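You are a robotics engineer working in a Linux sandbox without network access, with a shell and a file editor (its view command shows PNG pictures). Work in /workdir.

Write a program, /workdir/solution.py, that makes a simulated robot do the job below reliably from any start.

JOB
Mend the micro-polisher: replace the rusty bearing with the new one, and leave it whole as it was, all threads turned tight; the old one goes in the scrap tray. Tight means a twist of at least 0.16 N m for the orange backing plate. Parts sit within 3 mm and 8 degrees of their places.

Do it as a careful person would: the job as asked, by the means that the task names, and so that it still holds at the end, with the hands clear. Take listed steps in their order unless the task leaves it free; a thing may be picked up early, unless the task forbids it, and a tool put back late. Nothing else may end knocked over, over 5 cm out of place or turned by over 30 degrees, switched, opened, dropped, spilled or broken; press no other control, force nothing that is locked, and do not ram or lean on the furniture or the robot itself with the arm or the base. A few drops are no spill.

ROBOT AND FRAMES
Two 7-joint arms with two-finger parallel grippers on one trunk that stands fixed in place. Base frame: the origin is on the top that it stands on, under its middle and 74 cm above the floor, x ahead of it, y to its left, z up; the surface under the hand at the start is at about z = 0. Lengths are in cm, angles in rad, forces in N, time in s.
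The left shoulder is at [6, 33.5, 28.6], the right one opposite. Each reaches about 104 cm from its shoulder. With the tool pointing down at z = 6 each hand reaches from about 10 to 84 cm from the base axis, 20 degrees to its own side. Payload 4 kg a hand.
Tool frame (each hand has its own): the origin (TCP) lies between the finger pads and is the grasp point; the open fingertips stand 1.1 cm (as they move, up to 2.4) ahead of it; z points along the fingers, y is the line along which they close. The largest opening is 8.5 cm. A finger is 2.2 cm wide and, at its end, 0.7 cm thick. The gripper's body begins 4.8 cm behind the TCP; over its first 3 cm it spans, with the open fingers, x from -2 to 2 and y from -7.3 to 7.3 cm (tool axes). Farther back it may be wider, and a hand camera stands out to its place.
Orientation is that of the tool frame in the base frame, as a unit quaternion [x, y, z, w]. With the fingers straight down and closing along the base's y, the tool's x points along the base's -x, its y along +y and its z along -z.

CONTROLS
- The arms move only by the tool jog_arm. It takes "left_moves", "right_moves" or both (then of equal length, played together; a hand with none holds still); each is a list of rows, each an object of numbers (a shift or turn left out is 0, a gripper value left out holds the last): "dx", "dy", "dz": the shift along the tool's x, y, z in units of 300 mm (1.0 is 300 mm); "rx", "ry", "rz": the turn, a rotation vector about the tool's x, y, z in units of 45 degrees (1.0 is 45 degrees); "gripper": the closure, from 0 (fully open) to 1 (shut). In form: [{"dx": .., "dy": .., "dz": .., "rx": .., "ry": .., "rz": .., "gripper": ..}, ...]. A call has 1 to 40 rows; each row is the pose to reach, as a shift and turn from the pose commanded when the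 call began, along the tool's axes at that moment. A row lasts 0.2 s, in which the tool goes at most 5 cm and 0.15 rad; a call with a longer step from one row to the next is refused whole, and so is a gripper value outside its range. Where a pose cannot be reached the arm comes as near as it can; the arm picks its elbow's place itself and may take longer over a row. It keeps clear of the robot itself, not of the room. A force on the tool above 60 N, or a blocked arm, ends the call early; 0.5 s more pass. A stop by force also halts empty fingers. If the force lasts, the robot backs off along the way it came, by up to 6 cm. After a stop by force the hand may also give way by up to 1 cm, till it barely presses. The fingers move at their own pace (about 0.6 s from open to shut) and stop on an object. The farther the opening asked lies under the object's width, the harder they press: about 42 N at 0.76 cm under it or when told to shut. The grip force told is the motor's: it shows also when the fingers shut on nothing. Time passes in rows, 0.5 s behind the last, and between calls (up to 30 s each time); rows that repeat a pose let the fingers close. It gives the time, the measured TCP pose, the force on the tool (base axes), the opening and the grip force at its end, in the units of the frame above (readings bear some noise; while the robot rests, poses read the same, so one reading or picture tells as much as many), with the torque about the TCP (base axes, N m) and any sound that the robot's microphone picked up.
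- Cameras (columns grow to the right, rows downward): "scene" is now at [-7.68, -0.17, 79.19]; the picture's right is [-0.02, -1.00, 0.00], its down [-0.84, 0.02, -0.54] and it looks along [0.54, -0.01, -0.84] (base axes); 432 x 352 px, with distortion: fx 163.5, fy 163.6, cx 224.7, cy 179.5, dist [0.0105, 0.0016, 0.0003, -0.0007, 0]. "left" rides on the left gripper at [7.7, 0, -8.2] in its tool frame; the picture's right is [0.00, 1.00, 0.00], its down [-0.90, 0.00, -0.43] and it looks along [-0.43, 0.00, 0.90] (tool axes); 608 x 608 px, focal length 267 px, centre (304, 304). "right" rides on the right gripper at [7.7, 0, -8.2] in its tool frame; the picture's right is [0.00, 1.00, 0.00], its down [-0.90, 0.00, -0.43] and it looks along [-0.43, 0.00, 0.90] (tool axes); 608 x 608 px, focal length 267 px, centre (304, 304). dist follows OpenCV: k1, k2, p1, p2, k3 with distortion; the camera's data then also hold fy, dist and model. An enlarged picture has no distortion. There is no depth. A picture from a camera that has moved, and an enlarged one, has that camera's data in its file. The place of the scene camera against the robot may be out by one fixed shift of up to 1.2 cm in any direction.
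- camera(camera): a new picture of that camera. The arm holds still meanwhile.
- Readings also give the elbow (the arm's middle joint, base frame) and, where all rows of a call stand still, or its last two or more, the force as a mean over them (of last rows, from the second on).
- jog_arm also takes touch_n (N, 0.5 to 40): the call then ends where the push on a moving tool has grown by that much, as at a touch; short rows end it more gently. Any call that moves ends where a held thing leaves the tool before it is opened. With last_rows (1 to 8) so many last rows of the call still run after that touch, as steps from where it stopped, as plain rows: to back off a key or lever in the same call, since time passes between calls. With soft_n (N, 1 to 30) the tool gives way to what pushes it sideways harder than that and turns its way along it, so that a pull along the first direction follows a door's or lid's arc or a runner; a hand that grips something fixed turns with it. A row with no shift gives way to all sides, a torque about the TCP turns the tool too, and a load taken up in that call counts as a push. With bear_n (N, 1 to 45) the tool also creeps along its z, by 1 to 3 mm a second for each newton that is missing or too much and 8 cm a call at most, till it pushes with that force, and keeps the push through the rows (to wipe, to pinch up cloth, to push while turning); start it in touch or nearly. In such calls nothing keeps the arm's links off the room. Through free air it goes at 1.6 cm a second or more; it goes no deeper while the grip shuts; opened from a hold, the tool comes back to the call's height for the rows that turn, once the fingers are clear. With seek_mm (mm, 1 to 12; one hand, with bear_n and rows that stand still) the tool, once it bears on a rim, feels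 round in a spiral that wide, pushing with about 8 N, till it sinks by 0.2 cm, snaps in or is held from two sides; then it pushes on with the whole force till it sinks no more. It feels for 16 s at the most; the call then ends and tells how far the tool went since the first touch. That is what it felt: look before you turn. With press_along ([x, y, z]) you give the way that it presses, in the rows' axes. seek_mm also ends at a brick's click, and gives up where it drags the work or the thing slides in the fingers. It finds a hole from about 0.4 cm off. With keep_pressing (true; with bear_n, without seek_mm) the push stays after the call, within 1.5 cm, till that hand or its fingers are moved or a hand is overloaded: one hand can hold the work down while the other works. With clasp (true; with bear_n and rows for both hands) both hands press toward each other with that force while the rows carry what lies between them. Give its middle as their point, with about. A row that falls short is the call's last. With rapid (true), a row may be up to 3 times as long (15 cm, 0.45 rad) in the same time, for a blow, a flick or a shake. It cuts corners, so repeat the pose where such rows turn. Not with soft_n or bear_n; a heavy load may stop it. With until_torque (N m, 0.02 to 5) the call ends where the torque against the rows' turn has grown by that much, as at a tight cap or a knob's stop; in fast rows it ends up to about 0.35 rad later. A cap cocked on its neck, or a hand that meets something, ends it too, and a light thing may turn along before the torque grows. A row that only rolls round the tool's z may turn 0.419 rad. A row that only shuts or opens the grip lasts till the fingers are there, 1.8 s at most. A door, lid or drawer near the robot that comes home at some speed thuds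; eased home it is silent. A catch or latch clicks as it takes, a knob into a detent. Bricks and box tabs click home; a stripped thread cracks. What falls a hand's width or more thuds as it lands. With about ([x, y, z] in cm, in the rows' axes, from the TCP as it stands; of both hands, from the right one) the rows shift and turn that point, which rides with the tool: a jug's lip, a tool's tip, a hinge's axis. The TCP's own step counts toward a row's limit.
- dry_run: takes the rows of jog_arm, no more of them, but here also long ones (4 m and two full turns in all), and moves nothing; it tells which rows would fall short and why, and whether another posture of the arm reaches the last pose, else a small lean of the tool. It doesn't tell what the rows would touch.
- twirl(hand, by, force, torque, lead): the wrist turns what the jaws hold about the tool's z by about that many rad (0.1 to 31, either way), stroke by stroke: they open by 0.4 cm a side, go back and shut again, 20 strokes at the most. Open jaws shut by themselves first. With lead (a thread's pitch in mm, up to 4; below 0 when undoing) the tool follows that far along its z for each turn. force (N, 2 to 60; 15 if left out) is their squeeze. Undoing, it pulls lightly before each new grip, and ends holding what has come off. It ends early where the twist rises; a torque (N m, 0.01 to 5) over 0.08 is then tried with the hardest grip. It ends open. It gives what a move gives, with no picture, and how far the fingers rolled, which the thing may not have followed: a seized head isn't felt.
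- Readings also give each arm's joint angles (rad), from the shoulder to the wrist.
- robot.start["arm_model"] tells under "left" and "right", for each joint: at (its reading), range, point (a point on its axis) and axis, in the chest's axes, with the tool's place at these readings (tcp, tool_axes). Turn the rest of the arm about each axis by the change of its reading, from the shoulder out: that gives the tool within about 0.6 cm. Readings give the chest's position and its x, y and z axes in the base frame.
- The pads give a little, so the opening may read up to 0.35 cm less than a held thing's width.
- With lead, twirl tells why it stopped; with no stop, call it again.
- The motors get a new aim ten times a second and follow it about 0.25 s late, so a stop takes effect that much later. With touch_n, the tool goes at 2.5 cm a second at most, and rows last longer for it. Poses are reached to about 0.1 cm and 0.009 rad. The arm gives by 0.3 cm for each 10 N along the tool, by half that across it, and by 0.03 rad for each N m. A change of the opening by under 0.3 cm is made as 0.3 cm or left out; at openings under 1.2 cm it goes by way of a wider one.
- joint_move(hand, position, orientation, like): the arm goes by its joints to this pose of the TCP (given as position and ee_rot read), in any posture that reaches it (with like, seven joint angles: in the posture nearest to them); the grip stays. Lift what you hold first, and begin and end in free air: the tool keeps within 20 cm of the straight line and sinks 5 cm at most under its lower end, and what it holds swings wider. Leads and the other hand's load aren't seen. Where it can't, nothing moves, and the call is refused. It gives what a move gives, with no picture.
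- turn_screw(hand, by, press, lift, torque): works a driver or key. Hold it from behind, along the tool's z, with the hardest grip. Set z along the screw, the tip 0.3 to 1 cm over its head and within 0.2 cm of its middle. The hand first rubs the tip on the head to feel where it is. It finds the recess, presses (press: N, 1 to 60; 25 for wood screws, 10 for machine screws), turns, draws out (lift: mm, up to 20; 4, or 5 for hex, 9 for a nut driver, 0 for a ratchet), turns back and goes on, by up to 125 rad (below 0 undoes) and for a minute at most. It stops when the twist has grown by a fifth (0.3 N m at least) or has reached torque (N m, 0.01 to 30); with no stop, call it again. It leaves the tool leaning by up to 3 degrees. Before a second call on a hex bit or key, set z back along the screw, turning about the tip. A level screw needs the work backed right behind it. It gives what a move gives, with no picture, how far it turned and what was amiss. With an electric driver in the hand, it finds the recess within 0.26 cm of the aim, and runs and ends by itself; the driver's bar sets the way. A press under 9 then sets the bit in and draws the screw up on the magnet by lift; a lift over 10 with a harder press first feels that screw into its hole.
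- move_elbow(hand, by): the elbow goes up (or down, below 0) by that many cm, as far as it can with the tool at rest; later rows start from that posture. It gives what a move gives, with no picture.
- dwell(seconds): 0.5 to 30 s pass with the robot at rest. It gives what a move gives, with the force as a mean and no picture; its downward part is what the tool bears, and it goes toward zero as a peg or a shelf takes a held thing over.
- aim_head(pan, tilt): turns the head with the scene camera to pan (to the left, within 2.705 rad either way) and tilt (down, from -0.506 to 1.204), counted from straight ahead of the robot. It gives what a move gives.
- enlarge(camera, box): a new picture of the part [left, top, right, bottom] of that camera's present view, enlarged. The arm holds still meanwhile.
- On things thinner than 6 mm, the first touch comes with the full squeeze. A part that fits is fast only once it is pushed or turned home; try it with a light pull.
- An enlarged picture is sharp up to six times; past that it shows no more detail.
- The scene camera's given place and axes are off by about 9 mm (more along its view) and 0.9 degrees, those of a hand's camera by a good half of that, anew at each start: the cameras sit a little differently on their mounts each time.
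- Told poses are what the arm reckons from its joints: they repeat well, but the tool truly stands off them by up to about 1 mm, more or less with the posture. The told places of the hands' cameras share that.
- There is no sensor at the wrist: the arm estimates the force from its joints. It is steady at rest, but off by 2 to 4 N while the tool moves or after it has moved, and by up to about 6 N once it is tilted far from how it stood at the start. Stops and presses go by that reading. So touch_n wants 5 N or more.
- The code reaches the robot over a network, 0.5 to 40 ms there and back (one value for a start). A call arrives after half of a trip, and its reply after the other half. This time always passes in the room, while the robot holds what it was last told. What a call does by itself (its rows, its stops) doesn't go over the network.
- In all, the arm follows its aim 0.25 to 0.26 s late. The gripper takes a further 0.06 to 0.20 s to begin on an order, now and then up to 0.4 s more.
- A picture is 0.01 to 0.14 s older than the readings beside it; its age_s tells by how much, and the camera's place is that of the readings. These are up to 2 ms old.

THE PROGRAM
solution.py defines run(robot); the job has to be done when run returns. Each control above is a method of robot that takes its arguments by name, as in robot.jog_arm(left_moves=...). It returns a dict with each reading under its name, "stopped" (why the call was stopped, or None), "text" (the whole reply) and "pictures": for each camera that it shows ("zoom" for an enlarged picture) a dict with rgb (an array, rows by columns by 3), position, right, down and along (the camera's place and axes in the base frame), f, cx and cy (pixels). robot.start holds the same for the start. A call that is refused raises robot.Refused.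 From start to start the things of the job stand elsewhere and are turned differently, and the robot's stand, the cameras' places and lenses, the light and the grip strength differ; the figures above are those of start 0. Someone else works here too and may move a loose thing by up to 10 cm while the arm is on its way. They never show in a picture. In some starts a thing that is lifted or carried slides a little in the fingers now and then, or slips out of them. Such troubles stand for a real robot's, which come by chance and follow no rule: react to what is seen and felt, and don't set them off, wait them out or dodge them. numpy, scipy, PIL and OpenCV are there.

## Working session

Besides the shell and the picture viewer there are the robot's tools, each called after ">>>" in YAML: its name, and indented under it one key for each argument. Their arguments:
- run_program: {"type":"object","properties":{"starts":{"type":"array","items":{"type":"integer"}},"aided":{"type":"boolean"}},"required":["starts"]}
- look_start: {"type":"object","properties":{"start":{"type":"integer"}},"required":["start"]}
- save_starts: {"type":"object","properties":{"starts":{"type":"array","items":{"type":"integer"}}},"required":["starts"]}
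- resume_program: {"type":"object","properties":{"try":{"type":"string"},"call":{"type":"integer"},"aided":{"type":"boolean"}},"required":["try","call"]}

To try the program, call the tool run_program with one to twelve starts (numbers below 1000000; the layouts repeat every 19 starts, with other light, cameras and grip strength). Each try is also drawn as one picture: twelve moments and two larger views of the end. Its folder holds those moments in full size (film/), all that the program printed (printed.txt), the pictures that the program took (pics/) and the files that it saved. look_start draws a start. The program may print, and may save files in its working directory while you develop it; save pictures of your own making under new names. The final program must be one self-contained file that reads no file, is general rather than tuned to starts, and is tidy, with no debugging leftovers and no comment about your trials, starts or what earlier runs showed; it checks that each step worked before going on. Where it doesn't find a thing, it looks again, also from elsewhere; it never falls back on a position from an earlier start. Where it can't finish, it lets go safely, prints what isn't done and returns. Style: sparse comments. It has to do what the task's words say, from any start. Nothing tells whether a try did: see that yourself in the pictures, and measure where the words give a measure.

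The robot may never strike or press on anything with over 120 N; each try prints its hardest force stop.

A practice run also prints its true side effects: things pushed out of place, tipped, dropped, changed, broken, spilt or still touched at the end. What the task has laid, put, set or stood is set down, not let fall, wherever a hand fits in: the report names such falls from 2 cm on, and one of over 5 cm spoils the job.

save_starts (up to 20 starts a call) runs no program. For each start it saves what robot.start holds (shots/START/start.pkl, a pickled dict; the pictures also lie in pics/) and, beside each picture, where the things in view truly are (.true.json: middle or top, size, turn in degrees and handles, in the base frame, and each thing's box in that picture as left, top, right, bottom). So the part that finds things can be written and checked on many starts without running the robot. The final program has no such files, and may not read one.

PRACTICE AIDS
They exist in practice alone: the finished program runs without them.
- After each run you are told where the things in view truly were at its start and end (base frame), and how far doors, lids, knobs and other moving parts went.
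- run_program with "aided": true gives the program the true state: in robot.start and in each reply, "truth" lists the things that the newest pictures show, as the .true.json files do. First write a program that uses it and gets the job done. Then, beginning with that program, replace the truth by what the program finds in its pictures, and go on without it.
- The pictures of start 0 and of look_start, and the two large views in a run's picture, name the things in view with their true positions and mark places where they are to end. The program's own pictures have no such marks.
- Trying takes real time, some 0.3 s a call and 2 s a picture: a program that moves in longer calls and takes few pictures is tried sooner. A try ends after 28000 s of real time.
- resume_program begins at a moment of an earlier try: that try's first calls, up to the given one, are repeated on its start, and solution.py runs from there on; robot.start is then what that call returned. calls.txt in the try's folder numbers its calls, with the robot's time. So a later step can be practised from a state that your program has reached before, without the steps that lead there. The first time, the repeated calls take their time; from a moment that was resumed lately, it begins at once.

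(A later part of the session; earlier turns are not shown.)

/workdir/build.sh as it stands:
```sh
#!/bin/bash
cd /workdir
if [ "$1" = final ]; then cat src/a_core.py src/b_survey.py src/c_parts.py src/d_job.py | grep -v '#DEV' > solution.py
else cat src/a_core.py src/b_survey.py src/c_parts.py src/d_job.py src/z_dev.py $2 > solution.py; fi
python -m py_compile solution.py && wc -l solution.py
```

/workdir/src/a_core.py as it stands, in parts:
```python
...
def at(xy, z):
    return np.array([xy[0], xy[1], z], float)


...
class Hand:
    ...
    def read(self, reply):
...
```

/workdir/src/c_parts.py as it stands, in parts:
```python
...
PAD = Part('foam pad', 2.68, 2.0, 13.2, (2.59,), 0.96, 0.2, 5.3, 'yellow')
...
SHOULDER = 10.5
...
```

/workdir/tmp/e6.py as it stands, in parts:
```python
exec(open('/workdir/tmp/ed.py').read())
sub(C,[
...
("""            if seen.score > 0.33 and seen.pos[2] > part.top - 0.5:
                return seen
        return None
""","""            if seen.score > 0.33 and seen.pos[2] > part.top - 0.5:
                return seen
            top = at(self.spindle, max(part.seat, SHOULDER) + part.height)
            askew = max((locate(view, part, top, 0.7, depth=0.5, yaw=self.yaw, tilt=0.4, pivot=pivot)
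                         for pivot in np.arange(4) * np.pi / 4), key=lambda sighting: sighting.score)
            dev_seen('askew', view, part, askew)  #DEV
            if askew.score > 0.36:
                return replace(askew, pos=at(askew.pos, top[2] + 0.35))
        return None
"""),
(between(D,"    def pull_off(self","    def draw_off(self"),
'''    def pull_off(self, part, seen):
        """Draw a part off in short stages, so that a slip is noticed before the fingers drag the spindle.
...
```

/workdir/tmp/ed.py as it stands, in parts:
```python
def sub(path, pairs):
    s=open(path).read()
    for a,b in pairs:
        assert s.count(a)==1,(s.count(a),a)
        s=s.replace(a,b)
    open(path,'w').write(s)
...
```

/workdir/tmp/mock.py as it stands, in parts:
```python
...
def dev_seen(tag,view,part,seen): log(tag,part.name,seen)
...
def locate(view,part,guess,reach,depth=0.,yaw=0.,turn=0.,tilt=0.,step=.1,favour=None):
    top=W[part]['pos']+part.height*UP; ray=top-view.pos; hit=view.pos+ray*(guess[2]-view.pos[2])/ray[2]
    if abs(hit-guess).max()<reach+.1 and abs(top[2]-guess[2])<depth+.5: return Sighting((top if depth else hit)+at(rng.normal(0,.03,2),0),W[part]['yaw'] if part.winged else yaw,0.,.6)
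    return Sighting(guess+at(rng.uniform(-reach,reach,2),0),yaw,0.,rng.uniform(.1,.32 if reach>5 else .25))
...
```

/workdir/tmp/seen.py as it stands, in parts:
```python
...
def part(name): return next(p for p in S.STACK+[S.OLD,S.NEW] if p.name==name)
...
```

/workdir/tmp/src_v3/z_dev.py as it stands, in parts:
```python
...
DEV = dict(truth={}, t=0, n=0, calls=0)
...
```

```bash
cd /workdir && cat src/a_core.py
```

```text
"""Replace the micro-polisher's bearing: one hand holds the body down, the other strips and rebuilds the spindle.

Lengths are in cm, angles in rad. A hand's heading is the direction, seen from above, of its camera side.
"""
from contextlib import suppress
from dataclasses import dataclass, replace
from functools import partial
from itertools import product

import cv2
import numpy as np
from scipy.optimize import least_squares
from scipy.spatial.transform import Rotation as Rot

UP = np.array([0.0, 0.0, 1.0])
OPEN = 8.5
HIGH = 42.0
STILL = np.zeros(3), np.zeros(3)


class Trouble(Exception):
    """A step that could not be made to work."""


def wrap(angle):
    return (angle + np.pi) % (2 * np.pi) - np.pi


def unit(angle):
    return np.array([np.cos(angle), np.sin(angle)])


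def direction(vector):
    return np.arctan2(vector[1], vector[0])


def at(xy, z):
    return np.array([xy[0], xy[1], z], float)


def upright(heading, lean=0.0):
    """Fingers down, their tips leaning toward the camera side by `lean`."""
    return Rot.from_euler('z', heading + np.pi) * Rot.from_euler('y', np.pi + lean)


def fingertip(opening):
    """How far the fingertips stand ahead of the TCP."""
    return np.sqrt(5.71 ** 2 - (opening / 2 - 0.492) ** 2) - 3.244


class Arm:
    """Kinematics from the arm model that the robot tells."""

    def __init__(self, start, name):
        model = start['arm_model'][name]
        origin, axes = np.array(start['chest position']), np.array(start['chest axes'])
        self.side = 1 if name == 'left' else -1
        self.zero, self.range = np.array(model['at']), np.array(model['range'])
        self.points = np.array(model['point']) @ axes + origin
        self.axes = np.array(model['axis']) @ axes
        self.axes /= np.linalg.norm(self.axes, axis=1)[:, None]
        self.tcp = np.array(model['tcp']) @ axes + origin
        self.tool = (np.array(model['tool_axes']) @ axes).T
        self.shoulder = self.points[1]
        self.upper, self.fore, self.wrist = np.linalg.norm(
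            np.diff([*self.points[1:6:2], self.tcp], axis=0), axis=1)

    def forward(self, joints):
        turns = Rot.from_rotvec(self.axes * (joints - self.zero)[:, None]).as_matrix()
        rot, shift, points = np.eye(3), np.zeros(3), []
        for point, turn in zip(self.points, turns):
            points.append(rot @ point + shift)
            shift = shift + rot @ (point - turn @ point)
            rot = rot @ turn
        return rot @ self.tcp + shift, rot @ self.tool, np.array(points)

    def azimuth(self, pos):
        return direction(pos[:2] - self.shoulder[:2])

    def elbow(self, wrist):
        """The highest elbow for a wrist point."""
        span = np.linalg.norm(wrist - self.shoulder)
        way = (wrist - self.shoulder) / span
        along = min((self.upper ** 2 - self.fore ** 2 + span ** 2) / (2 * span), self.upper)
        rise = UP - way * way[2]
        return self.shoulder + along * way + np.sqrt(self.upper ** 2 - along ** 2) * rise / np.linalg.norm(rise)

    def within_reach(self, pos, rot):
        """The nearest place to `pos` that leaves the elbow a little bent."""
        way = pos - self.wrist * rot.apply(UP) - self.shoulder
        return pos - way * max(1 - (self.upper + self.fore - 2.0) / np.linalg.norm(way), 0)

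    def posture(self, pos, rot):
        """Joint angles for a pose with the elbow high, and how far they miss it."""
        elbow = self.elbow(pos - self.wrist * rot.apply(UP))
        goal = rot.as_matrix()

        def miss(joints):
            tcp, tool, points = self.forward(joints)
            return np.r_[tcp - pos, 30 * Rot.from_matrix(tool @ goal.T).as_rotvec(),
                         0.01 * (points[3] - elbow), 0.03 * joints[[2, 4]]]

        low, high = self.range[:, 0] + 0.12, self.range[:, 1] - 0.12
        guesses = [[-self.side * self.azimuth(pos), 0.5, 0, 1.4, 0, 1.2, roll] for roll in (-2.0, 2.0)]
        fits = [least_squares(miss, np.clip(guess, low + 0.01, high - 0.01), bounds=(low, high), max_nfev=40)
                for guess in guesses]
        best = min(fits, key=lambda fit: fit.cost)
        return best.x, np.linalg.norm(best.fun[:6])


class Hand:
    def __init__(self, robot, name):
        self.robot, self.name = robot, name
        self.arm = Arm(robot.start, name)
        self.read(robot.start)
        self.aim = self.pos, self.rot
        self.camera_error, self.calibrated = np.zeros(6), False
        self.wood = self.held = self.dropped = None
        self.first_picture = robot.start['pictures'][name]
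        view = View(self.first_picture, self.camera_error)
        self.mount = self.rot.inv().apply(view.pos - self.pos), self.rot.inv().apply(view.axes)

    def read(self, reply):
        self.pos = np.array(reply[self.name + '_position'], float)
        self.rot = Rot.from_quat(reply[self.name + '_ee_rot'])
        self.joints = np.array(reply[self.name + '_joint angles'], float)
        self.force = np.array(reply[self.name + '_contact_force'], float)
        self.twist = reply[self.name + '_ft_torque'][2]
        self.opening, self.grip_force = reply[self.name + '_opening'], reply[self.name + '_grip_force']
        self.stopped = reply.get('stopped') or ('out of reach' if 'out of reach' in reply.get('text', '') else None)
        dev_read(self, reply)  #DEV

    @property
    def heading(self):
        return direction(self.rot.apply([1, 0, 0]))

    @property
    def roll(self):
        """The last joint's angle, counted like the heading."""
        return -self.arm.side * self.joints[6]

    def jog(self, steps, **options):
        """Play (shift, turn) steps given in tool axes; True if the call ran to its end."""
        rows = [dict(zip(('dx', 'dy', 'dz', 'rx', 'ry', 'rz'),
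                         map(float, np.r_[np.divide(shift, 30), np.divide(turn, np.pi / 4)]))) for shift, turn in steps]
        self.read(self.robot.jog_arm(**{self.name + '_moves': rows}, **options))
        pos, rot = self.aim
        shift, turn = steps[-1]
        self.aim = pos + rot.apply(shift), rot * Rot.from_rotvec(turn)
        off = np.linalg.norm(self.aim[0] - self.pos) > 0.18 or (self.aim[1].inv() * self.rot).magnitude() > 0.02
        if self.stopped or off:
            self.aim = self.pos, self.rot
        if self.stopped and 'left the tool' in self.stopped:
            self.dropped = self.pos
        dev_jog(self, steps, options)  #DEV
        return not self.stopped

    def path(self, pos, rot, stride):
        """Steps along a straight line, turning whichever way keeps the last joint in range."""
        start, base = self.aim
        heading, goal = (direction(r.apply([1, 0, 0])) for r in (base, rot))
        swing = wrap(self.arm.azimuth(pos) - self.arm.azimuth(start))
        turn = wrap(goal - heading)
        if abs(turn) > 0.3 and abs(self.roll + turn - swing) > np.pi:
            turn -= 2 * np.pi * np.sign(self.roll + turn - swing)
        lean = (base.inv() * Rot.from_euler('z', -turn) * rot).as_rotvec()
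        count = int(np.ceil(max(np.linalg.norm(pos - start) / stride, (abs(turn) + np.linalg.norm(lean)) / 0.14, 1)))
        return [(start + (pos - start) * k / count,
                 Rot.from_euler('z', turn * k / count) * base * Rot.from_rotvec(lean * k / count))
                for k in range(1, count + 1)]

    def slide(self, pos, rot=None, stride=4.0, **options):
        """Go straight to a pose; True unless something ended the move early."""
        poses = self.path(np.asarray(pos, float), self.aim[1] if rot is None else rot, stride)
        for first in range(0, len(poses), 20):
            start, base = self.aim
            steps = [(base.inv().apply(p - start), (base.inv() * r).as_rotvec()) for p, r in poses[first:first + 20]]
            if not self.jog(steps, **options):
                return False
        return True

    def feel(self, pos, stride, force):
        """Go toward a place; False if something is in the way. The force reading wavers, so a touch must repeat."""
        for count in range(8):
            before = self.pos
            if self.slide(pos, stride=stride, touch_n=force):
                return True
            if count and np.linalg.norm(self.pos - before) < 0.15:
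                break
        return False

    def move(self, pos, rot=None, within=0.2):
        """Go to a pose through free air and make sure of having got there."""
        rot = self.aim[1] if rot is None else rot
        for _ in range(3):
            if np.linalg.norm(self.pos - pos) < within and (self.rot.inv() * rot).magnitude() < 0.025:
                return
            if self.slide(pos, rot):
                self.aim = 0.4 * self.aim[0] + 0.6 * self.pos, self.aim[1]
            elif 'left the tool' not in self.stopped:
                break
        if np.linalg.norm(self.pos - pos) > 0.5:
            raise Trouble(f'the {self.name} hand could not get to its place ({self.stopped})')

    def push(self, shift, rows=3):
        """Shift the aim, whatever resists, and read the force at rest."""
        shift = self.rot.inv().apply(shift)
        return self.jog([(shift * min(k / rows, 1), np.zeros(3)) for k in range(1, rows + 3)])

    def turn(self, angle, step, pitch, **options):
        """Turn about the tool's axis, anticlockwise from above, following a right-hand thread."""
        count = int(np.ceil(abs(angle) / step))
        return self.jog([(-UP * pitch * part / (2 * np.pi), -UP * part)
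                         for part in angle * np.arange(1, count + 1) / count], **options)

    def wiggle(self, twist):
        """Pull a little way while twisting out and back, which eases a tight fit; the tighter, the shorter the way."""
        rise = np.clip(1.8 + 0.08 * self.force[2], 0.45, 1.1)
        return self.jog([(-UP * rise * k / 18, -UP * twist * (1 - abs(k % 6 - 3) / 3)) for k in range(1, 19)])

    def rise(self, z):
        if self.pos[2] < z - 0.2:
            self.move(self.arm.within_reach(at(self.aim[0], z), self.rot))

    def swing(self, pos, rot):
        """Go by the joints into the best posture for a pose; for use well above the table."""
        pos = self.arm.within_reach(pos, rot)
        joints, _ = self.arm.posture(pos, rot)
        try:
            self.read(self.robot.joint_move(hand=self.name, position=pos.tolist(), orientation=rot.as_quat().tolist(),
                                            like=joints.tolist()))
            self.aim = (pos, rot) if np.linalg.norm(self.pos - pos) < 0.18 else (self.pos, self.rot)
            dev_jog(self, 'swing', {})  #DEV
        except self.robot.Refused as refusal:
            log('swing refused', refusal)  #DEV
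            self.move(pos, rot)

    def grip(self, opening):
        row = {'gripper': float(np.clip(1 - opening / OPEN, 0, 1))}
        self.read(self.robot.jog_arm(**{self.name + '_moves': [row, row]}))
        dev_jog(self, 'grip %.1f' % opening, {})  #DEV
        return self.opening

    def holds(self):
        if self.held is None:
            return False
        if self.grip_force < 1.0:
            self.jog([STILL] * 3)
        if self.grip_force > 1.0 and (self.held is PAD or abs(self.opening - self.held.width) < 0.3):
            return True
        self.held = None
        return False

    def release(self, part):
        self.grip(min(part.width + 1.6, OPEN))
        self.held = None

    def look(self, point=None, radius=0.0):
        """A picture of the hand's camera; with a point, one enlarged to `radius` round it and taken at rest."""
        if point is None:
            reply = self.robot.camera(camera=self.name)
            dev_read(self, reply)  #DEV
            return View(reply['pictures'][self.name], self.camera_error)
        self.jog([STILL])
        first, size = self.first_picture, len(self.first_picture['rgb'])
        ray = self.mount[1] @ (self.rot.inv().apply(point - self.pos) - self.mount[0])
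        half = int(np.clip(first['f'] * (radius + 0.5) / max(ray[2], 1), size / 12, size / 2))
        middle = np.array([first['cx'], first['cy']]) + first['f'] * ray[:2] / max(ray[2], 1)
        u, v = (int(c) for c in np.clip(middle, half, size - half))
        reply = self.robot.enlarge(camera=self.name, box=[u - half, v - half, u + half, v + half])
        dev_read(self, reply)  #DEV
        return View(reply['pictures']['zoom'], self.camera_error)


class View:
    """A picture with its camera, corrected by the camera's estimated mounting error."""

    def __init__(self, picture, error):
        self.picture = picture
        self.rgb = np.asarray(picture['rgb'], np.uint8)
        told = np.array([picture['right'], picture['down'], picture['along']], float)
        self.pos = np.array(picture['position']) + error[:3] @ told
        self.axes = Rot.from_rotvec(error[3:]).as_matrix() @ told
        self.f, self.middle = picture['f'], np.array([picture['cx'], picture['cy']]) - 0.5

    def project(self, points):
        rays = (points - self.pos) @ self.axes.T
        return self.middle + self.f * rays[..., :2] / np.maximum(rays[..., 2:], 1e-3)

    def onto(self, point, z):
        """Where the ray through a point meets a height."""
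        return self.pos + (point - self.pos) * (z - self.pos[2]) / (point[2] - self.pos[2])

    def sample(self, image, points, outside=0.0):
        """Values of an image of this view's size at the places of a 2-D array of points."""
        pixels = self.project(points).astype(np.float32)
        return cv2.remap(image, pixels[..., 0], pixels[..., 1], cv2.INTER_LINEAR, borderValue=[outside] * 4)
```

```bash
cd /workdir && cat src/b_survey.py src/c_parts.py src/z_dev.py
```

```text
CELL = 0.5
TALLEST = 27.0
GRID = np.stack(np.meshgrid(np.arange(-10, 96, CELL), np.arange(-62, 62, CELL), indexing='ij'), -1)
WOOD = np.array([200.0, 165.0, 115.0])
HUES = {'wood': (36, 22, 0.24), 'purple': (305, 42, 0.1), 'red': (357, 16, 0.33), 'teal': (182, 28, 0.2),
        'yellow': (58, 12, 0.4), 'blue': (226, 25, 0.2), 'rust': (14, 14, 0.3)}


def wood_colour(view):
    pixels = view.rgb[::4, ::4].reshape(-1, 3).astype(float)
    red, green, blue = pixels.T
    warm = (green > 1.12 * blue) & (red > 0.95 * green) & (red < 1.5 * green) & (red > 50)
    return np.median(pixels[warm], axis=0) if warm.sum() > 200 else WOOD


def colour_masks(view, wood):
    """Masks by colour name, with the colours balanced on how this camera shows the wooden top."""
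    balanced = cv2.GaussianBlur(view.rgb * (WOOD / wood / 255).astype(np.float32), (0, 0), 0.8)
    hue, saturation, value = cv2.split(cv2.cvtColor(balanced, cv2.COLOR_RGB2HSV))
    masks = {name: (abs((hue - middle + 180) % 360 - 180) < width) & (saturation > least) & (value > 0.25)
             for name, (middle, width, least) in HUES.items()}
    masks['wood'] = cv2.morphologyEx(np.uint8(masks['wood'] & (value > 0.45)), cv2.MORPH_OPEN, np.ones((11, 11)))
    masks['dark'] = (saturation < 0.35) & (value < 0.55)
    masks['pale'] = (saturation < 0.24) & (value > 0.45)
    masks['brass'] = (masks['wood'] == 0) & (value > 0.7) | (saturation > 0.55) & (abs(hue - 45) < 15)
    return {name: mask.astype(np.float32) for name, mask in masks.items()}


def overview_masks(view):
    """The colour masks of a whole picture; 'seen' is the part of it that the fingers leave free."""
    rows, columns = np.indices(view.rgb.shape[:2]) / len(view.rgb)
    seen = np.float32((rows < 0.58) | ((abs(columns - 0.5) < 0.16) & (rows < 0.82)))
    return dict({name: mask * seen for name, mask in colour_masks(view, wood_colour(view)).items()}, seen=seen)


def patch(u0, u1, v0, v1):
    """Points that fill a rectangle and its mirror image across the u axis."""
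    u, v = np.meshgrid(np.arange(u0, u1 + 0.01, 0.4), np.arange(v0, v1 + 0.01, 0.4))
    return np.r_[np.c_[u.ravel(), v.ravel()], np.c_[u.ravel(), -v.ravel()]]


def annulus(inner, outer):
    points = patch(-outer, outer, 0.2, outer)
    radii = np.linalg.norm(points, axis=1)
    return points[(radii >= inner) & (radii <= outer)]


# Templates: (colour, height, points round the thing's own origin, weight).
BODY = [('purple', 4.0, patch(-12.8, -4.0, 0.2, 2.6), 0.3), ('purple', 4.0, patch(-23.0, -19.4, 0.2, 2.6), 0.2),
        ('purple', 4.0, patch(-18.4, -14.0, 0.2, 2.6), -0.2), ('purple', 4.0, patch(-23.0, -4.0, 3.4, 4.6), -0.3),
        ('wood', 0.0, patch(-22.0, -6.0, 5.0, 6.2), 0.3), ('yellow', 15.2, annulus(0, 2.6), 0.2)]
SCRAP_TRAY = [('red', 1.2, annulus(0, 5.6), 1.0), ('red', 1.2, annulus(7.0, 9.0), -0.6)]
PARTS_TRAY = [('teal', 0.8, annulus(2.4, 4.8), 1.0), ('teal', 1.5, annulus(0, 1.2), -0.2),
              ('teal', 0.8, annulus(6.4, 8.4), -0.8)]


class Table:
    """What the hand cameras' overviews show, laid onto a grid over the top."""

    def __init__(self, views):
        self.views = [(view, overview_masks(view)) for view in views]
        self.layers = {}

    def map_room(self, spindle, yaw):
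        """Per cell, the distance to anything but bare wood (room) and to anything that may be tall (headroom)."""
        along, across = (GRID - spindle) @ unit(yaw), (GRID - spindle) @ unit(yaw + np.pi / 2)
        polisher = (abs(along + 9.8) < 15.0) & (abs(across) < 4.5)
        bare = polisher | (self.count('wood', 0.0) > 1.5) | (self.share('wood', 0.0) > 0.6)
        low = cv2.dilate(np.uint8((self.share('red', 1.2) > 0.4) | (self.share('teal', 1.0) > 0.4)), np.ones((5, 5))) > 0
        self.room, self.headroom = (
            CELL * cv2.distanceTransform(cv2.morphologyEx(np.uint8(free), cv2.MORPH_CLOSE, np.ones((4, 4))), cv2.DIST_L2, 5)
            for free in (bare & ~low, bare | low))

    def gap(self, spheres):
        """The least gap between spheres (x, y, z, radius) and whatever may stand tall."""
        heights = spheres[:, 2]
        return (np.maximum(self.read(self.headroom, spheres) + 0.2 * heights, heights - TALLEST) - spheres[:, 3]).min()

    def count(self, colour, z):
        if (colour, z) not in self.layers:
            points = np.dstack([GRID, np.full(GRID.shape[:2], z)])
            self.layers[colour, z] = sum(view.sample(masks[colour], points) for view, masks in self.views)
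        return self.layers[colour, z]

    def share(self, colour, z):
        return self.count(colour, z) / np.maximum(self.count('seen', z), 1)

    @staticmethod
    def read(layer, points):
        cells = ((np.asarray(points)[..., :2] - GRID[0, 0]) / CELL).astype(np.float32)
        flat = cells.reshape(-1, cells.shape[-2] if cells.ndim > 1 else 1, 2)
        return cv2.remap(layer, flat[..., 1], flat[..., 0], cv2.INTER_LINEAR).reshape(cells.shape[:-1])

    def match(self, template, places, yaw):
        turn = np.array([unit(yaw), unit(yaw + np.pi / 2)])
        return sum(weight * self.read(self.share(colour, z), places[:, None] + points @ turn).mean(1)
                   for colour, z, points, weight in template)

    def find(self, template, turns=False):
        """The best match of a template: place, yaw and score."""
        colour, z, points, _ = template[0]
        seeds = GRID[::2, ::2][self.share(colour, z)[::2, ::2] > 0.4]
        if not len(seeds):
            return None, 0.0, 0.0
        middle = points.mean(0)[0]
        yaws, centres, step = np.arange(0, 2 * np.pi, 0.12) if turns else [0.0], seeds, 0.25
        if not turns:
            centres = np.r_[seeds, seeds + [2.0, 0.0]]
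        for spread in (0.025, 0.008, None):
            scores = np.array([self.match(template, centres - middle * unit(yaw), yaw) for yaw in yaws])
            best = np.unravel_index(scores.argmax(), scores.shape)
            yaw, centre = yaws[best[0]], centres[best[1]]
            if spread:
                yaws = yaw + spread * np.arange(-4, 5) if turns else [0.0]
                centres = centre + step * np.array(list(product(range(-4, 5), repeat=2)))
                step /= 2.5
        return centre - middle * unit(yaw), wrap(yaw), scores.max()


@dataclass(eq=False)
class Part:
    name: str
    radius: float
    height: float
    seat: float         # height of its underside on the polisher
    rings: tuple        # radii of the circles seen on its top
    wall: float         # how far its outer wall reaches down
    inset: float        # fingertips above its underside when gripped
    width: float        # the opening that holds it
    colour: str
    winged: bool = False

    @property
    def top(self):
        return self.seat + self.height

    @property
    def extent(self):
        return WING if self.winged else self.radius

    @property
    def reach(self):
        """The height of the TCP above its underside when gripped."""
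        return self.inset + fingertip(self.width)


PAD = Part('foam pad', 2.68, 2.0, 13.2, (2.59,), 0.96, 0.2, 5.3, 'yellow')
PLATE = Part('backing plate', 2.56, 2.6, 10.6, (2.43, 2.57), 1.0, 1.2, 5.1, 'dark')
SPACER = Part('spacer', 1.1, 1.0, 9.5, (1.1, 0.64), 0.9, 0.2, 2.2, 'pale')
WEIGHT = Part('counterweight', 1.35, 1.1, 8.4, (1.35, 0.55), 1.1, 0.2, 3.8, 'brass', winged=True)
SEAL = Part('dust seal', 1.7, 0.9, 7.5, (1.68, 0.54), 0.8, 0.15, 3.4, 'blue')
COVER = Part('bearing cover', 2.15, 1.4, 6.1, (2.11, 0.55), 1.35, 0.3, 4.28, 'pale')
OLD = Part('rusty bearing', 1.5, 1.4, 5.6, (1.49, 1.22, 0.62), 1.3, 0.6, 3.0, 'rust')
NEW = Part('new bearing', 1.5, 1.4, 5.6, (1.49, 1.22, 0.62), 1.3, 0.6, 2.92, 'red')
TIP = Part('spindle', 0.5, 0.0, 11.6, (0.29,), 1.25, 0.0, 1.0, 'pale')
STACK = [PAD, PLATE, SPACER, WEIGHT, SEAL, COVER]
WING, WING_SPAN = 2.39, 1.07
SHOULDER = 10.5


@dataclass
class Sighting:
    pos: np.ndarray     # middle of the top face
    yaw: float
    tilt: float
    score: float


def arc(radius, z, middle, span, count):
    angles = middle + span * (np.arange(count) * 2 + 1 - count) / count
    cos, sin, zero = np.cos(angles), np.sin(angles), np.zeros(count)
    return np.c_[radius * cos, radius * sin, zero + z, -sin, cos, zero]


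def outline(part, facing):
    """Edge points with their directions, for a camera that stands toward `facing`."""
    if part.winged:
        foot = WING * np.cos(WING_SPAN)
        chord = [[foot, side * v, 0, 0, 1, 0] for side in (-1, 1) for v in np.linspace(1.1, 2.0, 8)]
        return np.r_[arc(part.rings[0], 0, np.pi, 2.3, 28), arc(part.rings[1], 0, 0, np.pi, 20),
                     arc(WING, 0, 0, WING_SPAN, 20), chord]
    rings = [arc(r, 0, 0, np.pi, 40 if r == part.rings[0] else 24) for r in part.rings]
    return np.concatenate(rings + [arc(part.radius, -part.wall, facing, 1.2, 12)])


def edge_field(view, blur):
    """Per pixel, the edge's doubled angle as a vector whose length levels off with the contrast."""
    smooth = cv2.GaussianBlur(view.rgb.astype(np.float32), (0, 0), blur)
    gx, gy = (cv2.Sobel(smooth, cv2.CV_32F, *order, scale=blur * 2.5 / 8) for order in ((1, 0), (0, 1)))
    xx, yy, xy = (gx * gx).sum(2), (gy * gy).sum(2), (gx * gy).sum(2)
    size = np.sqrt(xx + yy) + 1e-3
    return np.dstack([yy - xx, -2 * xy]) / (size * (size + 25))[..., None]


def edge_score(view, field, edges, places):
    """How well the edges, shifted to each of the places, follow the picture's edges."""
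    scores = []
    for some in np.array_split(places, 1 + len(places) // 4000):
        points = some[:, None] + edges[:, :3]
        way = view.project(points + 0.01 * edges[:, 3:]) - view.project(points)
        u, v = way[..., 0], way[..., 1]
        found = view.sample(field, points)
        scores.append(((found[..., 0] * (u * u - v * v) + found[..., 1] * 2 * u * v) / (u * u + v * v + 1e-12)).mean(1))
    return np.concatenate(scores)


def locate(view, part, guess, reach, depth=0.0, yaw=0.0, turn=0.0, tilt=0.0, pivot=0.0, step=0.1, favour=None):
    """Fit a part's outline within `reach` and `depth` of a guess, `turn` of a yaw and `tilt` of level.

    The tilt is about the level axis that lies across the view, turned by `pivot`.
    """
    if part.winged and reach > 1.0:
        hub = locate(view, replace(part, winged=False), guess, reach, step=step, favour=favour)
        guess, reach, favour = hub.pos, 0.2, None
    sight = view.pos - guess
    ahead = at(unit(direction(sight)), 0)
    across = np.cross(UP, ahead)
    axes, hinge = np.array([ahead, across, sight / sight[2]]), np.cos(pivot) * across + np.sin(pivot) * ahead
    spans = np.array([reach, reach, depth, turn if part.winged else 0.0, tilt])
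    steps = step * np.array([1.0, 1.0, 5.0, 1.0, 1.5])
    counts, best = np.ceil(spans / steps).astype(int), np.zeros(5)
    while True:
        field = edge_field(view, max(1.1, 0.6 * steps[0] * view.f / np.linalg.norm(sight)))
        ranges = [b + s * np.arange(-n, n + 1) for b, s, n in zip(best, steps, counts)]
        shifts = np.stack(np.meshgrid(*ranges[:3], indexing='ij'), -1).reshape(-1, 3)
        places = guess + shifts @ axes
        bonus, favour, score = favour(places) if favour else 0.0, None, -np.inf
        for spin, lean in product(*ranges[3:]):
            rot = Rot.from_rotvec(lean * hinge) * Rot.from_euler('z', yaw + spin)
            edges = rot.apply(outline(part, direction(sight) - yaw - spin).reshape(-1, 3)).reshape(-1, 6)
            scores = edge_score(view, field, edges, places)
            k = np.argmax(scores + bonus)
            if (scores + bonus)[k] > score:
                score, quality, best = (scores + bonus)[k], scores[k], np.r_[shifts[k], spin, lean]
        if steps[0] < 0.015:
            return Sighting(guess + best[:3] @ axes, wrap(yaw + best[3]), best[4], quality)
        steps, counts = steps / 2.2, 3 * (spans > 0)


def refine(view, part, seen, z):
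    """Fit again, forgiving a small error in the distance, and place the result at a known height."""
    better = locate(view, part, view.onto(seen.pos, z), 0.2, depth=0.25, yaw=seen.yaw, turn=0.1, step=0.05)
    return replace(better, pos=view.onto(better.pos, z))


def colour_favour(view, part, wood, avoid=()):
    """A bonus for places that show the part's colour, and a bar on places near those to avoid."""
    mask = colour_masks(view, wood)[part.colour]
    face = arc(0.7 * part.radius, 0, 0, np.pi, 12)[:, :3]

    def favour(places):
        bonus = np.concatenate([0.25 * view.sample(mask, some[:, None] + face).mean(1)
                                for some in np.array_split(places, 1 + len(places) // 20000)])
        for place in avoid:
            bonus[np.linalg.norm(places[:, :2] - place, axis=1) < 1.5] = -1.0
        return bonus

    return favour


import pickle, time as _time, traceback
DEV = dict(truth={}, t=0, n=0, calls=0)
np.set_printoptions(precision=2, suppress=True, linewidth=220)
def _out(s):
    with open('log.txt', 'a') as f: f.write(s + '\n')
def log(*a): _out('# ' + ' '.join(('%.3f' % x if isinstance(x, (float, np.floating)) else str(x)) for x in a).replace('np.float64', '').replace('array', ''))
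Sighting.__repr__ = lambda s: '%s yaw %.1f tilt %.1f sc %.2f' % (s.pos, np.degrees(s.yaw), np.degrees(s.tilt), s.score)
def dev_read(h, r):
    if r is not DEV.get('r') and r is not h.robot.start: DEV['calls'] += 1
    DEV['t'] = r.get('time', DEV['t']); DEV['r'] = r
    if r.get('pictures'):
        for t in r.get('truth') or []: DEV['truth'][t['name']] = dict(t, when=DEV['t'])
    for l in r.get('text', '').split('\n'):
        if any(w in l for w in ('sound', 'crack', 'thud', 'click', 'microphone')): log('TEXT', l)
def dev_jog(h, steps, o):
    _out('%4d %s %.0f %s %s-> %s h%.2f j7 %.2f el %s F%s T%.2f op %.2f/%.0f %s' % (DEV['calls'], h.name[0], DEV['t'], steps if isinstance(steps, str) else 'n%d' % len(steps), ''.join('%s=%s ' % (k[:5], v) for k, v in o.items() if k != 'press_along'), h.pos, h.heading, h.roll, np.round(DEV['r'][h.name + '_elbow']).astype(int), h.force.round(1), h.twist, h.opening, h.grip_force, (h.stopped or '').replace('stopped in row', 'row').replace('the force on the tool changed', 'TOUCH')[:45]) + other(h))
def other(h):
    j = DEV.get('job')
    if not j or not j.holding or h is j.holder: return ''
    r, n = DEV['r'], j.holder.name
    return ' | z%.2f F%.0f' % (r[n + '_position'][2], r[n + '_contact_force'][2])
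def true(name):
    for k, t in DEV['truth'].items():
        if name in k and 'goal' not in k and t['when'] >= DEV['t'] - 0.5: return np.array(t.get('centre') or t.get('top')), t.get('yaw'), t.get('tilt')
def dev_seen(tag, view, part, seen):
    t = true(part.name); d = ''
    if t:
        c = t[0] + [0, 0, part.height / 2] - (at(0.53 * unit(np.radians(t[1])), 0) if part.winged else 0)
        d = 'err %s true yaw %s tilt %s' % (seen.pos - c, t[1], t[2])
    log(tag, DEV['calls'], part.name, seen, d)
    DEV['n'] += 1
    pickle.dump(dict(tag=tag, t=DEV['t'], picture={k: v for k, v in view.picture.items() if k != 'rgb'}, call=DEV['calls'], pos=view.pos, axes=view.axes, part=part.name, seen=(seen.pos, seen.yaw, seen.tilt, seen.score), true=t, wood=DEV.get('job') and DEV['job'].worker.wood), open('seen.pkl', 'ab'))
def dev_truth(job, name):
    pass
_run = run
def run(robot):
    _init = Job.__init__
    def init(self, r): _init(self, r); DEV['job'] = self
    Job.__init__ = init
    try: _run(robot)
    except Exception:
        log(traceback.format_exc()); raise
```

```bash
cd /workdir && cat tmp/mock.py; cat tmp/ed.py; cat tmp/sec.sh; cat tmp/x_base.py
```

```text
"""Kinematic mock: python tmp/mock.py LAYOUT SEED [p_move p_slip]"""
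import sys,pickle,glob,os,json,time
os.chdir('/workdir'); LAY,SEED=int(sys.argv[1]),int(sys.argv[2]); PM,PS=map(float,(sys.argv[3:5] or (0,0)))
exec(open('solution.py').read())
LOG=open(f'tmp/mock_{LAY}_{SEED}.log','w'); _out=lambda s:LOG.write(s+'\n')
def dev_seen(tag,view,part,seen): log(tag,part.name,seen)
rng=np.random.default_rng(SEED)
PICS,_=pickle.load(open(glob.glob(f'runs/01[56]_start{LAY}/survey.pkl')[0],'rb'))
TB=Table([View(p,np.zeros(6)) for p in PICS]); RealTable=Table
SP,YAW,_=TB.find(BODY,True); SC=TB.find(SCRAP_TRAY)[0]; TR=TB.find(PARTS_TRAY)[0]; SP=SP+rng.normal(0,.2,2)
W={p:dict(pos=at(SP,p.seat),yaw=YAW) for p in STACK+[OLD,TIP]}; W[NEW]=dict(pos=at(TR,.4),yaw=0.)
ST=dict(turns=25.,hits=[])
def on(p): return np.linalg.norm(W[p]['pos'][:2]-SP)<.3
def floor(p,xy):
    if np.linalg.norm(xy-SP)<.3:
        if p is PLATE: return 11.07-.47*ST['turns']/25
        return p.seat
    if np.linalg.norm(xy-SP)<p.radius: return 11.6
    return .4 if min(abs(xy-SC).max(),abs(xy-TR).max())<4.5 else 0.
class Robot:
    class Refused(Exception): pass
    def __init__(s):
        s.start=pickle.load(open(f'shots/{LAY}/start.pkl','rb')); s.t=0; s.h={}
        for n in('left','right'):
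            p=np.array(s.start[n+'_position'],float)
            s.h[n]=dict(aim=p,pos=p.copy(),rot=Rot.from_quat(s.start[n+'_ee_rot']),op=8.5,held=None,F=np.zeros(3),T=0,arm=Arm(s.start,n),j=None)
    def reply(s,stopped=None,**k):
        r=dict(time=s.t,stopped=stopped,text='',**k)
        for n,h in s.h.items():
            if h['j'] is None: h['j'],miss=h['arm'].posture(h['pos'],h['rot']); miss>.6 and ST['hits'].append(('reach',n,h['pos'].round(1),round(miss,1)))
            r.update({n+'_position':h['pos'].copy(),n+'_ee_rot':h['rot'].as_quat(),n+'_joint angles':h['j'],n+'_contact_force':h['F'],n+'_ft_torque':[0,0,h['T']],n+'_opening':h['op'],n+'_grip_force':30. if h['held'] else 0.,n+'_elbow':h['arm'].forward(h['j'])[2][3]})
        return r
    def settle(s,h):
        pos=h['aim'].copy(); low=-9; p=h['held']; d=pos[:2]-SP; u=d@unit(YAW); v=d@unit(YAW+np.pi/2)
        if p:
            xy=pos[:2]+h['off'][:2]
            if on(p) and W[p]['pos'][2]<11.5 and p is not PAD: xy=SP
            low=floor(p,xy)-h['off'][2]
        elif -14<u<-4 and abs(v)<2.5 and pos[2]<10: low=DEV['job'].hold_pose(*DEV['job'].tilts)[0][2]
        elif np.linalg.norm(d)<2.5:
            tops=[W[q]['pos'][2]+q.height for q in W if on(q) and q is not TIP and q.width>h['op']]
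            low=max(tops+[6.05])+fingertip(h['op'])
        h['F']=UP*26*max(low-pos[2],0); pos[2]=max(pos[2],low)
        if p is PLATE and on(p) and ST['turns']>0 and pos[2]>low+.2: h['F']=-UP*26*(pos[2]-low-.2); pos[2]=low+.2
        h['pos']=pos
        if p: W[p]['pos']=at(xy,pos[2]+h['off'][2]); W[p]['yaw']=direction(h['rot'].apply([1,0,0]))+h['dy']
    def drop(s,h,scatter=0):
        p=h['held']; xy=W[p]['pos'][:2]+rng.normal(0,scatter,2); z=floor(p,xy)
        if z==11.6: xy=SP+7*unit(YAW+rng.normal()); z=floor(p,xy)
        if W[p]['pos'][2]-z>1 and not scatter: ST['hits'].append(('fall',p.name))
        W[p]['pos']=at(xy,z); h['held']=None
    def jog_arm(s,left_moves=None,right_moves=None,touch_n=None,bear_n=None,until_torque=None,seek_mm=None,**k):
        h=s.h['left' if left_moves else 'right']; rows=left_moves or right_moves; assert 1<=len(rows)<=40
        a,r=h['aim'].copy(),h['rot']; stop=None; h['j']=None; s.t+=.5
        for row in rows:
            s.t+=.2
            na=a+r.apply([30*row.get(c,0) for c in('dx','dy','dz')]); nr=r*Rot.from_rotvec([np.pi/4*row.get(c,0) for c in('rx','ry','rz')])
            if np.linalg.norm(na-h['aim'])>5 or (h['rot'].inv()*nr).magnitude()>.1501: raise s.Refused('step too long %s'%((h['rot'].inv()*nr).magnitude()))
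            turn=wrap(direction(nr.apply([1,0,0]))-direction(h['rot'].apply([1,0,0]))); down=na[2]<h['aim'][2]; h['aim'],h['rot']=na,nr
            if h['held'] is PLATE and on(PLATE) and W[PLATE]['pos'][2]<11.3:
                ST['turns']=max(ST['turns']-turn,0); h['T']=20*max(ST['turns']-25,0)
                if until_torque and h['T']>until_torque: ST['turns']=25; h['T']=0; stop='torque'; break
            if 'gripper' in row:
                o=8.5*(1-row['gripper']); p=h['held']
                if p and o>p.width+.1: s.drop(h); ST['turns']=min(ST['turns'],25); h['T']=0
                elif not p and o<h['op']:
                    z=h['pos'][2]-fingertip(h['op'])
                    for q in sorted(W,key=lambda q:-W[q]['pos'][2]):
                        if q is not TIP and np.linalg.norm(W[q]['pos'][:2]-h['pos'][:2])<1.2 and z<W[q]['pos'][2]+q.height and o<q.width<h['op']:
                            h['held']=q; h['off']=W[q]['pos']-h['pos']; h['dy']=W[q]['yaw']-direction(nr.apply([1,0,0])); h['loc']=nr.inv().apply(h['off']); break
                h['op']=h['held'].width if h['held'] else o
            if h['held']: h['off']=nr.apply(h['loc'])
            if seek_mm and h['held']: h['aim'][:2]=SP-h['off'][:2]; a[:2]=h['aim'][:2]
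            if bear_n: h['aim']=h['aim']-9*UP; s.settle(h); h['aim']=h['pos'].copy()
            s.settle(h)
            if touch_n and abs(h['F'][2])>touch_n:
                for g in s.h.values(): g['aim']=g['pos'].copy(); g['F']=np.zeros(3)
                stop='TOUCH'; break
            if abs(h['F'][2])>60: ST['hits'].append(('force',h['pos'].round(1))); h['aim']=h['pos'].copy(); stop='force'; break
            if h['held'] and W[h['held']]['pos'][2]>3 and not on(h['held']) and rng.random()<PS/10:
                log('MOCK slip',h['held'].name); s.drop(h,3); h['op']=0; stop='the held thing left the tool'; break
            if down and not h['held'] and 5<h['pos'][2]<6.5:
                for q in W:
                    if np.linalg.norm(W[q]['pos'][:2]-h['pos'][:2])<1.2 and W[q]['pos'][2]<1 and rng.random()<PM/3:
                        for _ in range(50):
                            xy=W[q]['pos'][:2]+10*unit(rng.uniform(0,7)); d=xy-SP
                            if TB.read(TB.room,xy[None])[0]>3 and not(-27<d@unit(YAW)<7 and abs(d@unit(YAW+np.pi/2))<6): log('MOCK move',q.name); W[q]['pos']=at(xy,floor(q,xy)); break
        return s.reply(stop)
    def joint_move(s,hand,position,orientation,like):
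        h=s.h[hand]; h['aim']=np.array(position); h['rot']=Rot.from_quat(orientation); h['j']=None; s.settle(h); s.t+=3
        return s.reply()
R=Robot()
def look(self,point=None,radius=0):
    DEV['calls']+=1; p=dict(self.first_picture); p['position']=self.pos+self.rot.apply(self.mount[0]); p['right'],p['down'],p['along']=self.rot.apply(self.mount[1]); return View(p,self.camera_error)
Hand.look=look
def locate(view,part,guess,reach,depth=0.,yaw=0.,turn=0.,tilt=0.,step=.1,favour=None):
    top=W[part]['pos']+part.height*UP; ray=top-view.pos; hit=view.pos+ray*(guess[2]-view.pos[2])/ray[2]
    if abs(hit-guess).max()<reach+.1 and abs(top[2]-guess[2])<depth+.5: return Sighting((top if depth else hit)+at(rng.normal(0,.03,2),0),W[part]['yaw'] if part.winged else yaw,0.,.6)
    return Sighting(guess+at(rng.uniform(-reach,reach,2),0),yaw,0.,rng.uniform(.1,.32 if reach>5 else .25))
colour_favour=lambda *a:None
def sample(self,image,points,outside=0.):
    return np.array([float(min(abs(q[:2]-SC).max(),abs(q[:2]-TR).max())<5) for q in points[0]]) if image is True or np.ndim(image)==0 else RealSample(self,image,points,outside)
RealSample=View.sample; View.sample=sample
class MT:
    def find(self,t): return SC,0.,.8
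Table=lambda views:TB if len(views)>1 else MT()
TB.map_room(SP,YAW); FOUND={id(t):TB.find(t,t is BODY) for t in(BODY,SCRAP_TRAY,PARTS_TRAY)}; TB.find=lambda t,turns=False:FOUND[id(t)]
colour_masks=lambda v,w:dict(teal=1,red=0)
run(R)
ok=all(np.linalg.norm(W[p]['pos']-at(SP,p.seat))<.3 for p in STACK+[NEW]) and abs(W[OLD]['pos'][:2]-SC).max()<4 and abs(wrap(W[WEIGHT]['yaw']-YAW))<.1
LOG.close(); L=open(LOG.name).read()
print(LAY,SEED,'OK' if ok else 'FAIL','t %.0f calls %d'%(R.t,DEV['calls']),'moves',L.count('MOCK move'),'slips',L.count('MOCK slip'),ST['hits'][:4])
def sub(path, pairs):
    s=open(path).read()
    for a,b in pairs:
        assert s.count(a)==1,(s.count(a),a)
        s=s.replace(a,b)
    open(path,'w').write(s)
def between(path,a,b):
    s=open(path).read(); i=s.index(a); return s[i:s.index(b,i)]
A='/workdir/src/a_core.py'; B='/workdir/src/b_survey.py'; C='/workdir/src/c_parts.py'; D='/workdir/src/d_job.py'
#!/bin/bash
# sec.sh RUN from to [width]
awk "/=== $2/,/=== $3/" /workdir/runs/$1/log.txt | sed 's/el \[[^]]*\] //; s/ j7 [-0-9.]*//; s/ yaw 0.0 tilt 0.0//; s/ ((left|right) hand)//; s/by as much as was.*|/|/' | cut -c1-${4:-130}
import numpy as np
np.set_printoptions(precision=2, suppress=True)
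class X:
    def __init__(s, robot, n): s.robot, s.n = robot, n
    def out(s, t):
        with open('log.txt','a') as f: f.write(t+'\n')
    def rep(s, tag, r):
        n=s.n; s.r=r
        s.out('%s t%.1f %s F%s T%.2f op %.2f/%.0f %s'%(tag,r['time'],np.array(r[n+'_position']),np.array(r[n+'_contact_force']),r[n+'_ft_torque'][2],r[n+'_opening'],r[n+'_grip_force'],(r['stopped'] or '')[:50]))
        return r
    def rows(s, tag, rows, **o):
        "rows: (up cm, turn rad anticlockwise)"
        return s.rep(tag, s.robot.jog_arm(**{s.n+'_moves':[dict(dz=-u/30, rz=-a/(np.pi/4)) for u,a in rows]}, **o))
    def ramp(s, tag, up, turn, n, hold=0, **o):
        return s.rows(tag, [(up*min(k/n,1), turn*min(k/n,1)) for k in range(1,n+1+hold)], **o)
    def grip(s, op):
        row={'gripper':1-op/8.5}
        return s.rep('grip %.1f'%op, s.robot.jog_arm(**{s.n+'_moves':[row,row]}))
    def truth(s, *names):
        r=s.robot.camera(camera=s.n)
        for t in r['truth']:
            if any(k in t['name'] for k in names) and 'goal' not in t['name']: s.out('   %s %s yaw %s tilt %s'%(t['name'], t.get('centre') or t.get('top'), t.get('yaw'), t.get('tilt')))
```

```bash
cd /workdir && cat > tmp/e7.py <<'EOF'
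exec(open('/workdir/tmp/ed.py').read())
sub(D,[("""                return seen
            top = at(self.spindle, max(part.seat, SHOULDER) + part.height)
            askew = max((locate(view, part, top, 0.7, depth=0.5, yaw=self.yaw, tilt=0.4, pivot=pivot)
                         for pivot in np.arange(4) * np.pi / 4), key=lambda sighting: sighting.score)
            dev_seen('askew', view, part, askew)  #DEV
            if askew.score > 0.36:
                return replace(askew, pos=at(askew.pos, top[2] + 0.35))
        return None
""","""                return seen
            seen = None if part is PAD else self.find_askew(view, part)
            if seen:
                return seen
        return None

    def find_askew(self, view, part):
        \"\"\"Look for a part that hangs tilted on the spindle's thread.\"\"\"
        top = at(self.spindle, max(part.seat, SHOULDER) + part.height)
        seen = max((locate(view, part, top, 0.7, depth=0.5, yaw=self.yaw, tilt=0.4, pivot=pivot)
                    for pivot in np.arange(4) * np.pi / 4), key=lambda sighting: sighting.score)
        dev_seen('askew', view, part, seen)  #DEV
        return replace(seen, pos=at(seen.pos, top[2] + 0.35)) if seen.score > 0.36 else None
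""")])
sub('/workdir/tmp/mock.py',[("turn=0.,tilt=0.,step=.1,favour=None)","turn=0.,tilt=0.,pivot=0.,step=.1,favour=None)")])
EOF
python tmp/e7.py && ./build.sh dev && nproc && (time (for a in "2 1" "4 2 0.3 0.1" "7 3 0.3 0.2" "12 4 0.2 0.3"; do python tmp/mock.py $a & done; wait))
```

```text
1430 solution.py
2
Stopped: the rusty bearing does not come off. Not done: take off the rusty bearing; fit the new bearing; fit the bearing cover; fit the dust seal; fit the counterweight; fit the spacer; fit the backing plate; fit the foam pad; leave the rusty bearing in the scrap tray, hands clear.
2 1 FAIL t 468 calls 313 moves 0 slips 0 [('fall', 'rusty bearing'), ('fall', 'rusty bearing'), ('fall', 'rusty bearing'), ('fall', 'rusty bearing')]
Stopped: the rusty bearing does not come off. Not done: take off the rusty bearing; fit the new bearing; fit the bearing cover; fit the dust seal; fit the counterweight; fit the spacer; fit the backing plate; fit the foam pad; leave the rusty bearing in the scrap tray, hands clear.
12 4 FAIL t 482 calls 328 moves 0 slips 1 [('fall', 'rusty bearing'), ('fall', 'rusty bearing'), ('fall', 'rusty bearing'), ('fall', 'rusty bearing')]
Stopped: the rusty bearing does not come off. Not done: take off the rusty bearing; fit the new bearing; fit the bearing cover; fit the dust seal; fit the counterweight; fit the spacer; fit the backing plate; fit the foam pad; leave the rusty bearing in the scrap tray, hands clear.
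7 3 FAIL t 526 calls 367 moves 0 slips 3 [('fall', 'rusty bearing'), ('fall', 'rusty bearing'), ('fall', 'rusty bearing'), ('fall', 'rusty bearing')]
Stopped: the rusty bearing does not come off. Not done: take off the rusty bearing; fit the new bearing; fit the bearing cover; fit the dust seal; fit the counterweight; fit the spacer; fit the backing plate; fit the foam pad; leave the rusty bearing in the scrap tray, hands clear.
4 2 FAIL t 519 calls 357 moves 1 slips 2 [('fall', 'rusty bearing'), ('fall', 'rusty bearing'), ('fall', 'rusty bearing'), ('fall', 'rusty bearing')]
real	1m7.781s
user	2m13.305s
sys	0m0.831s
```

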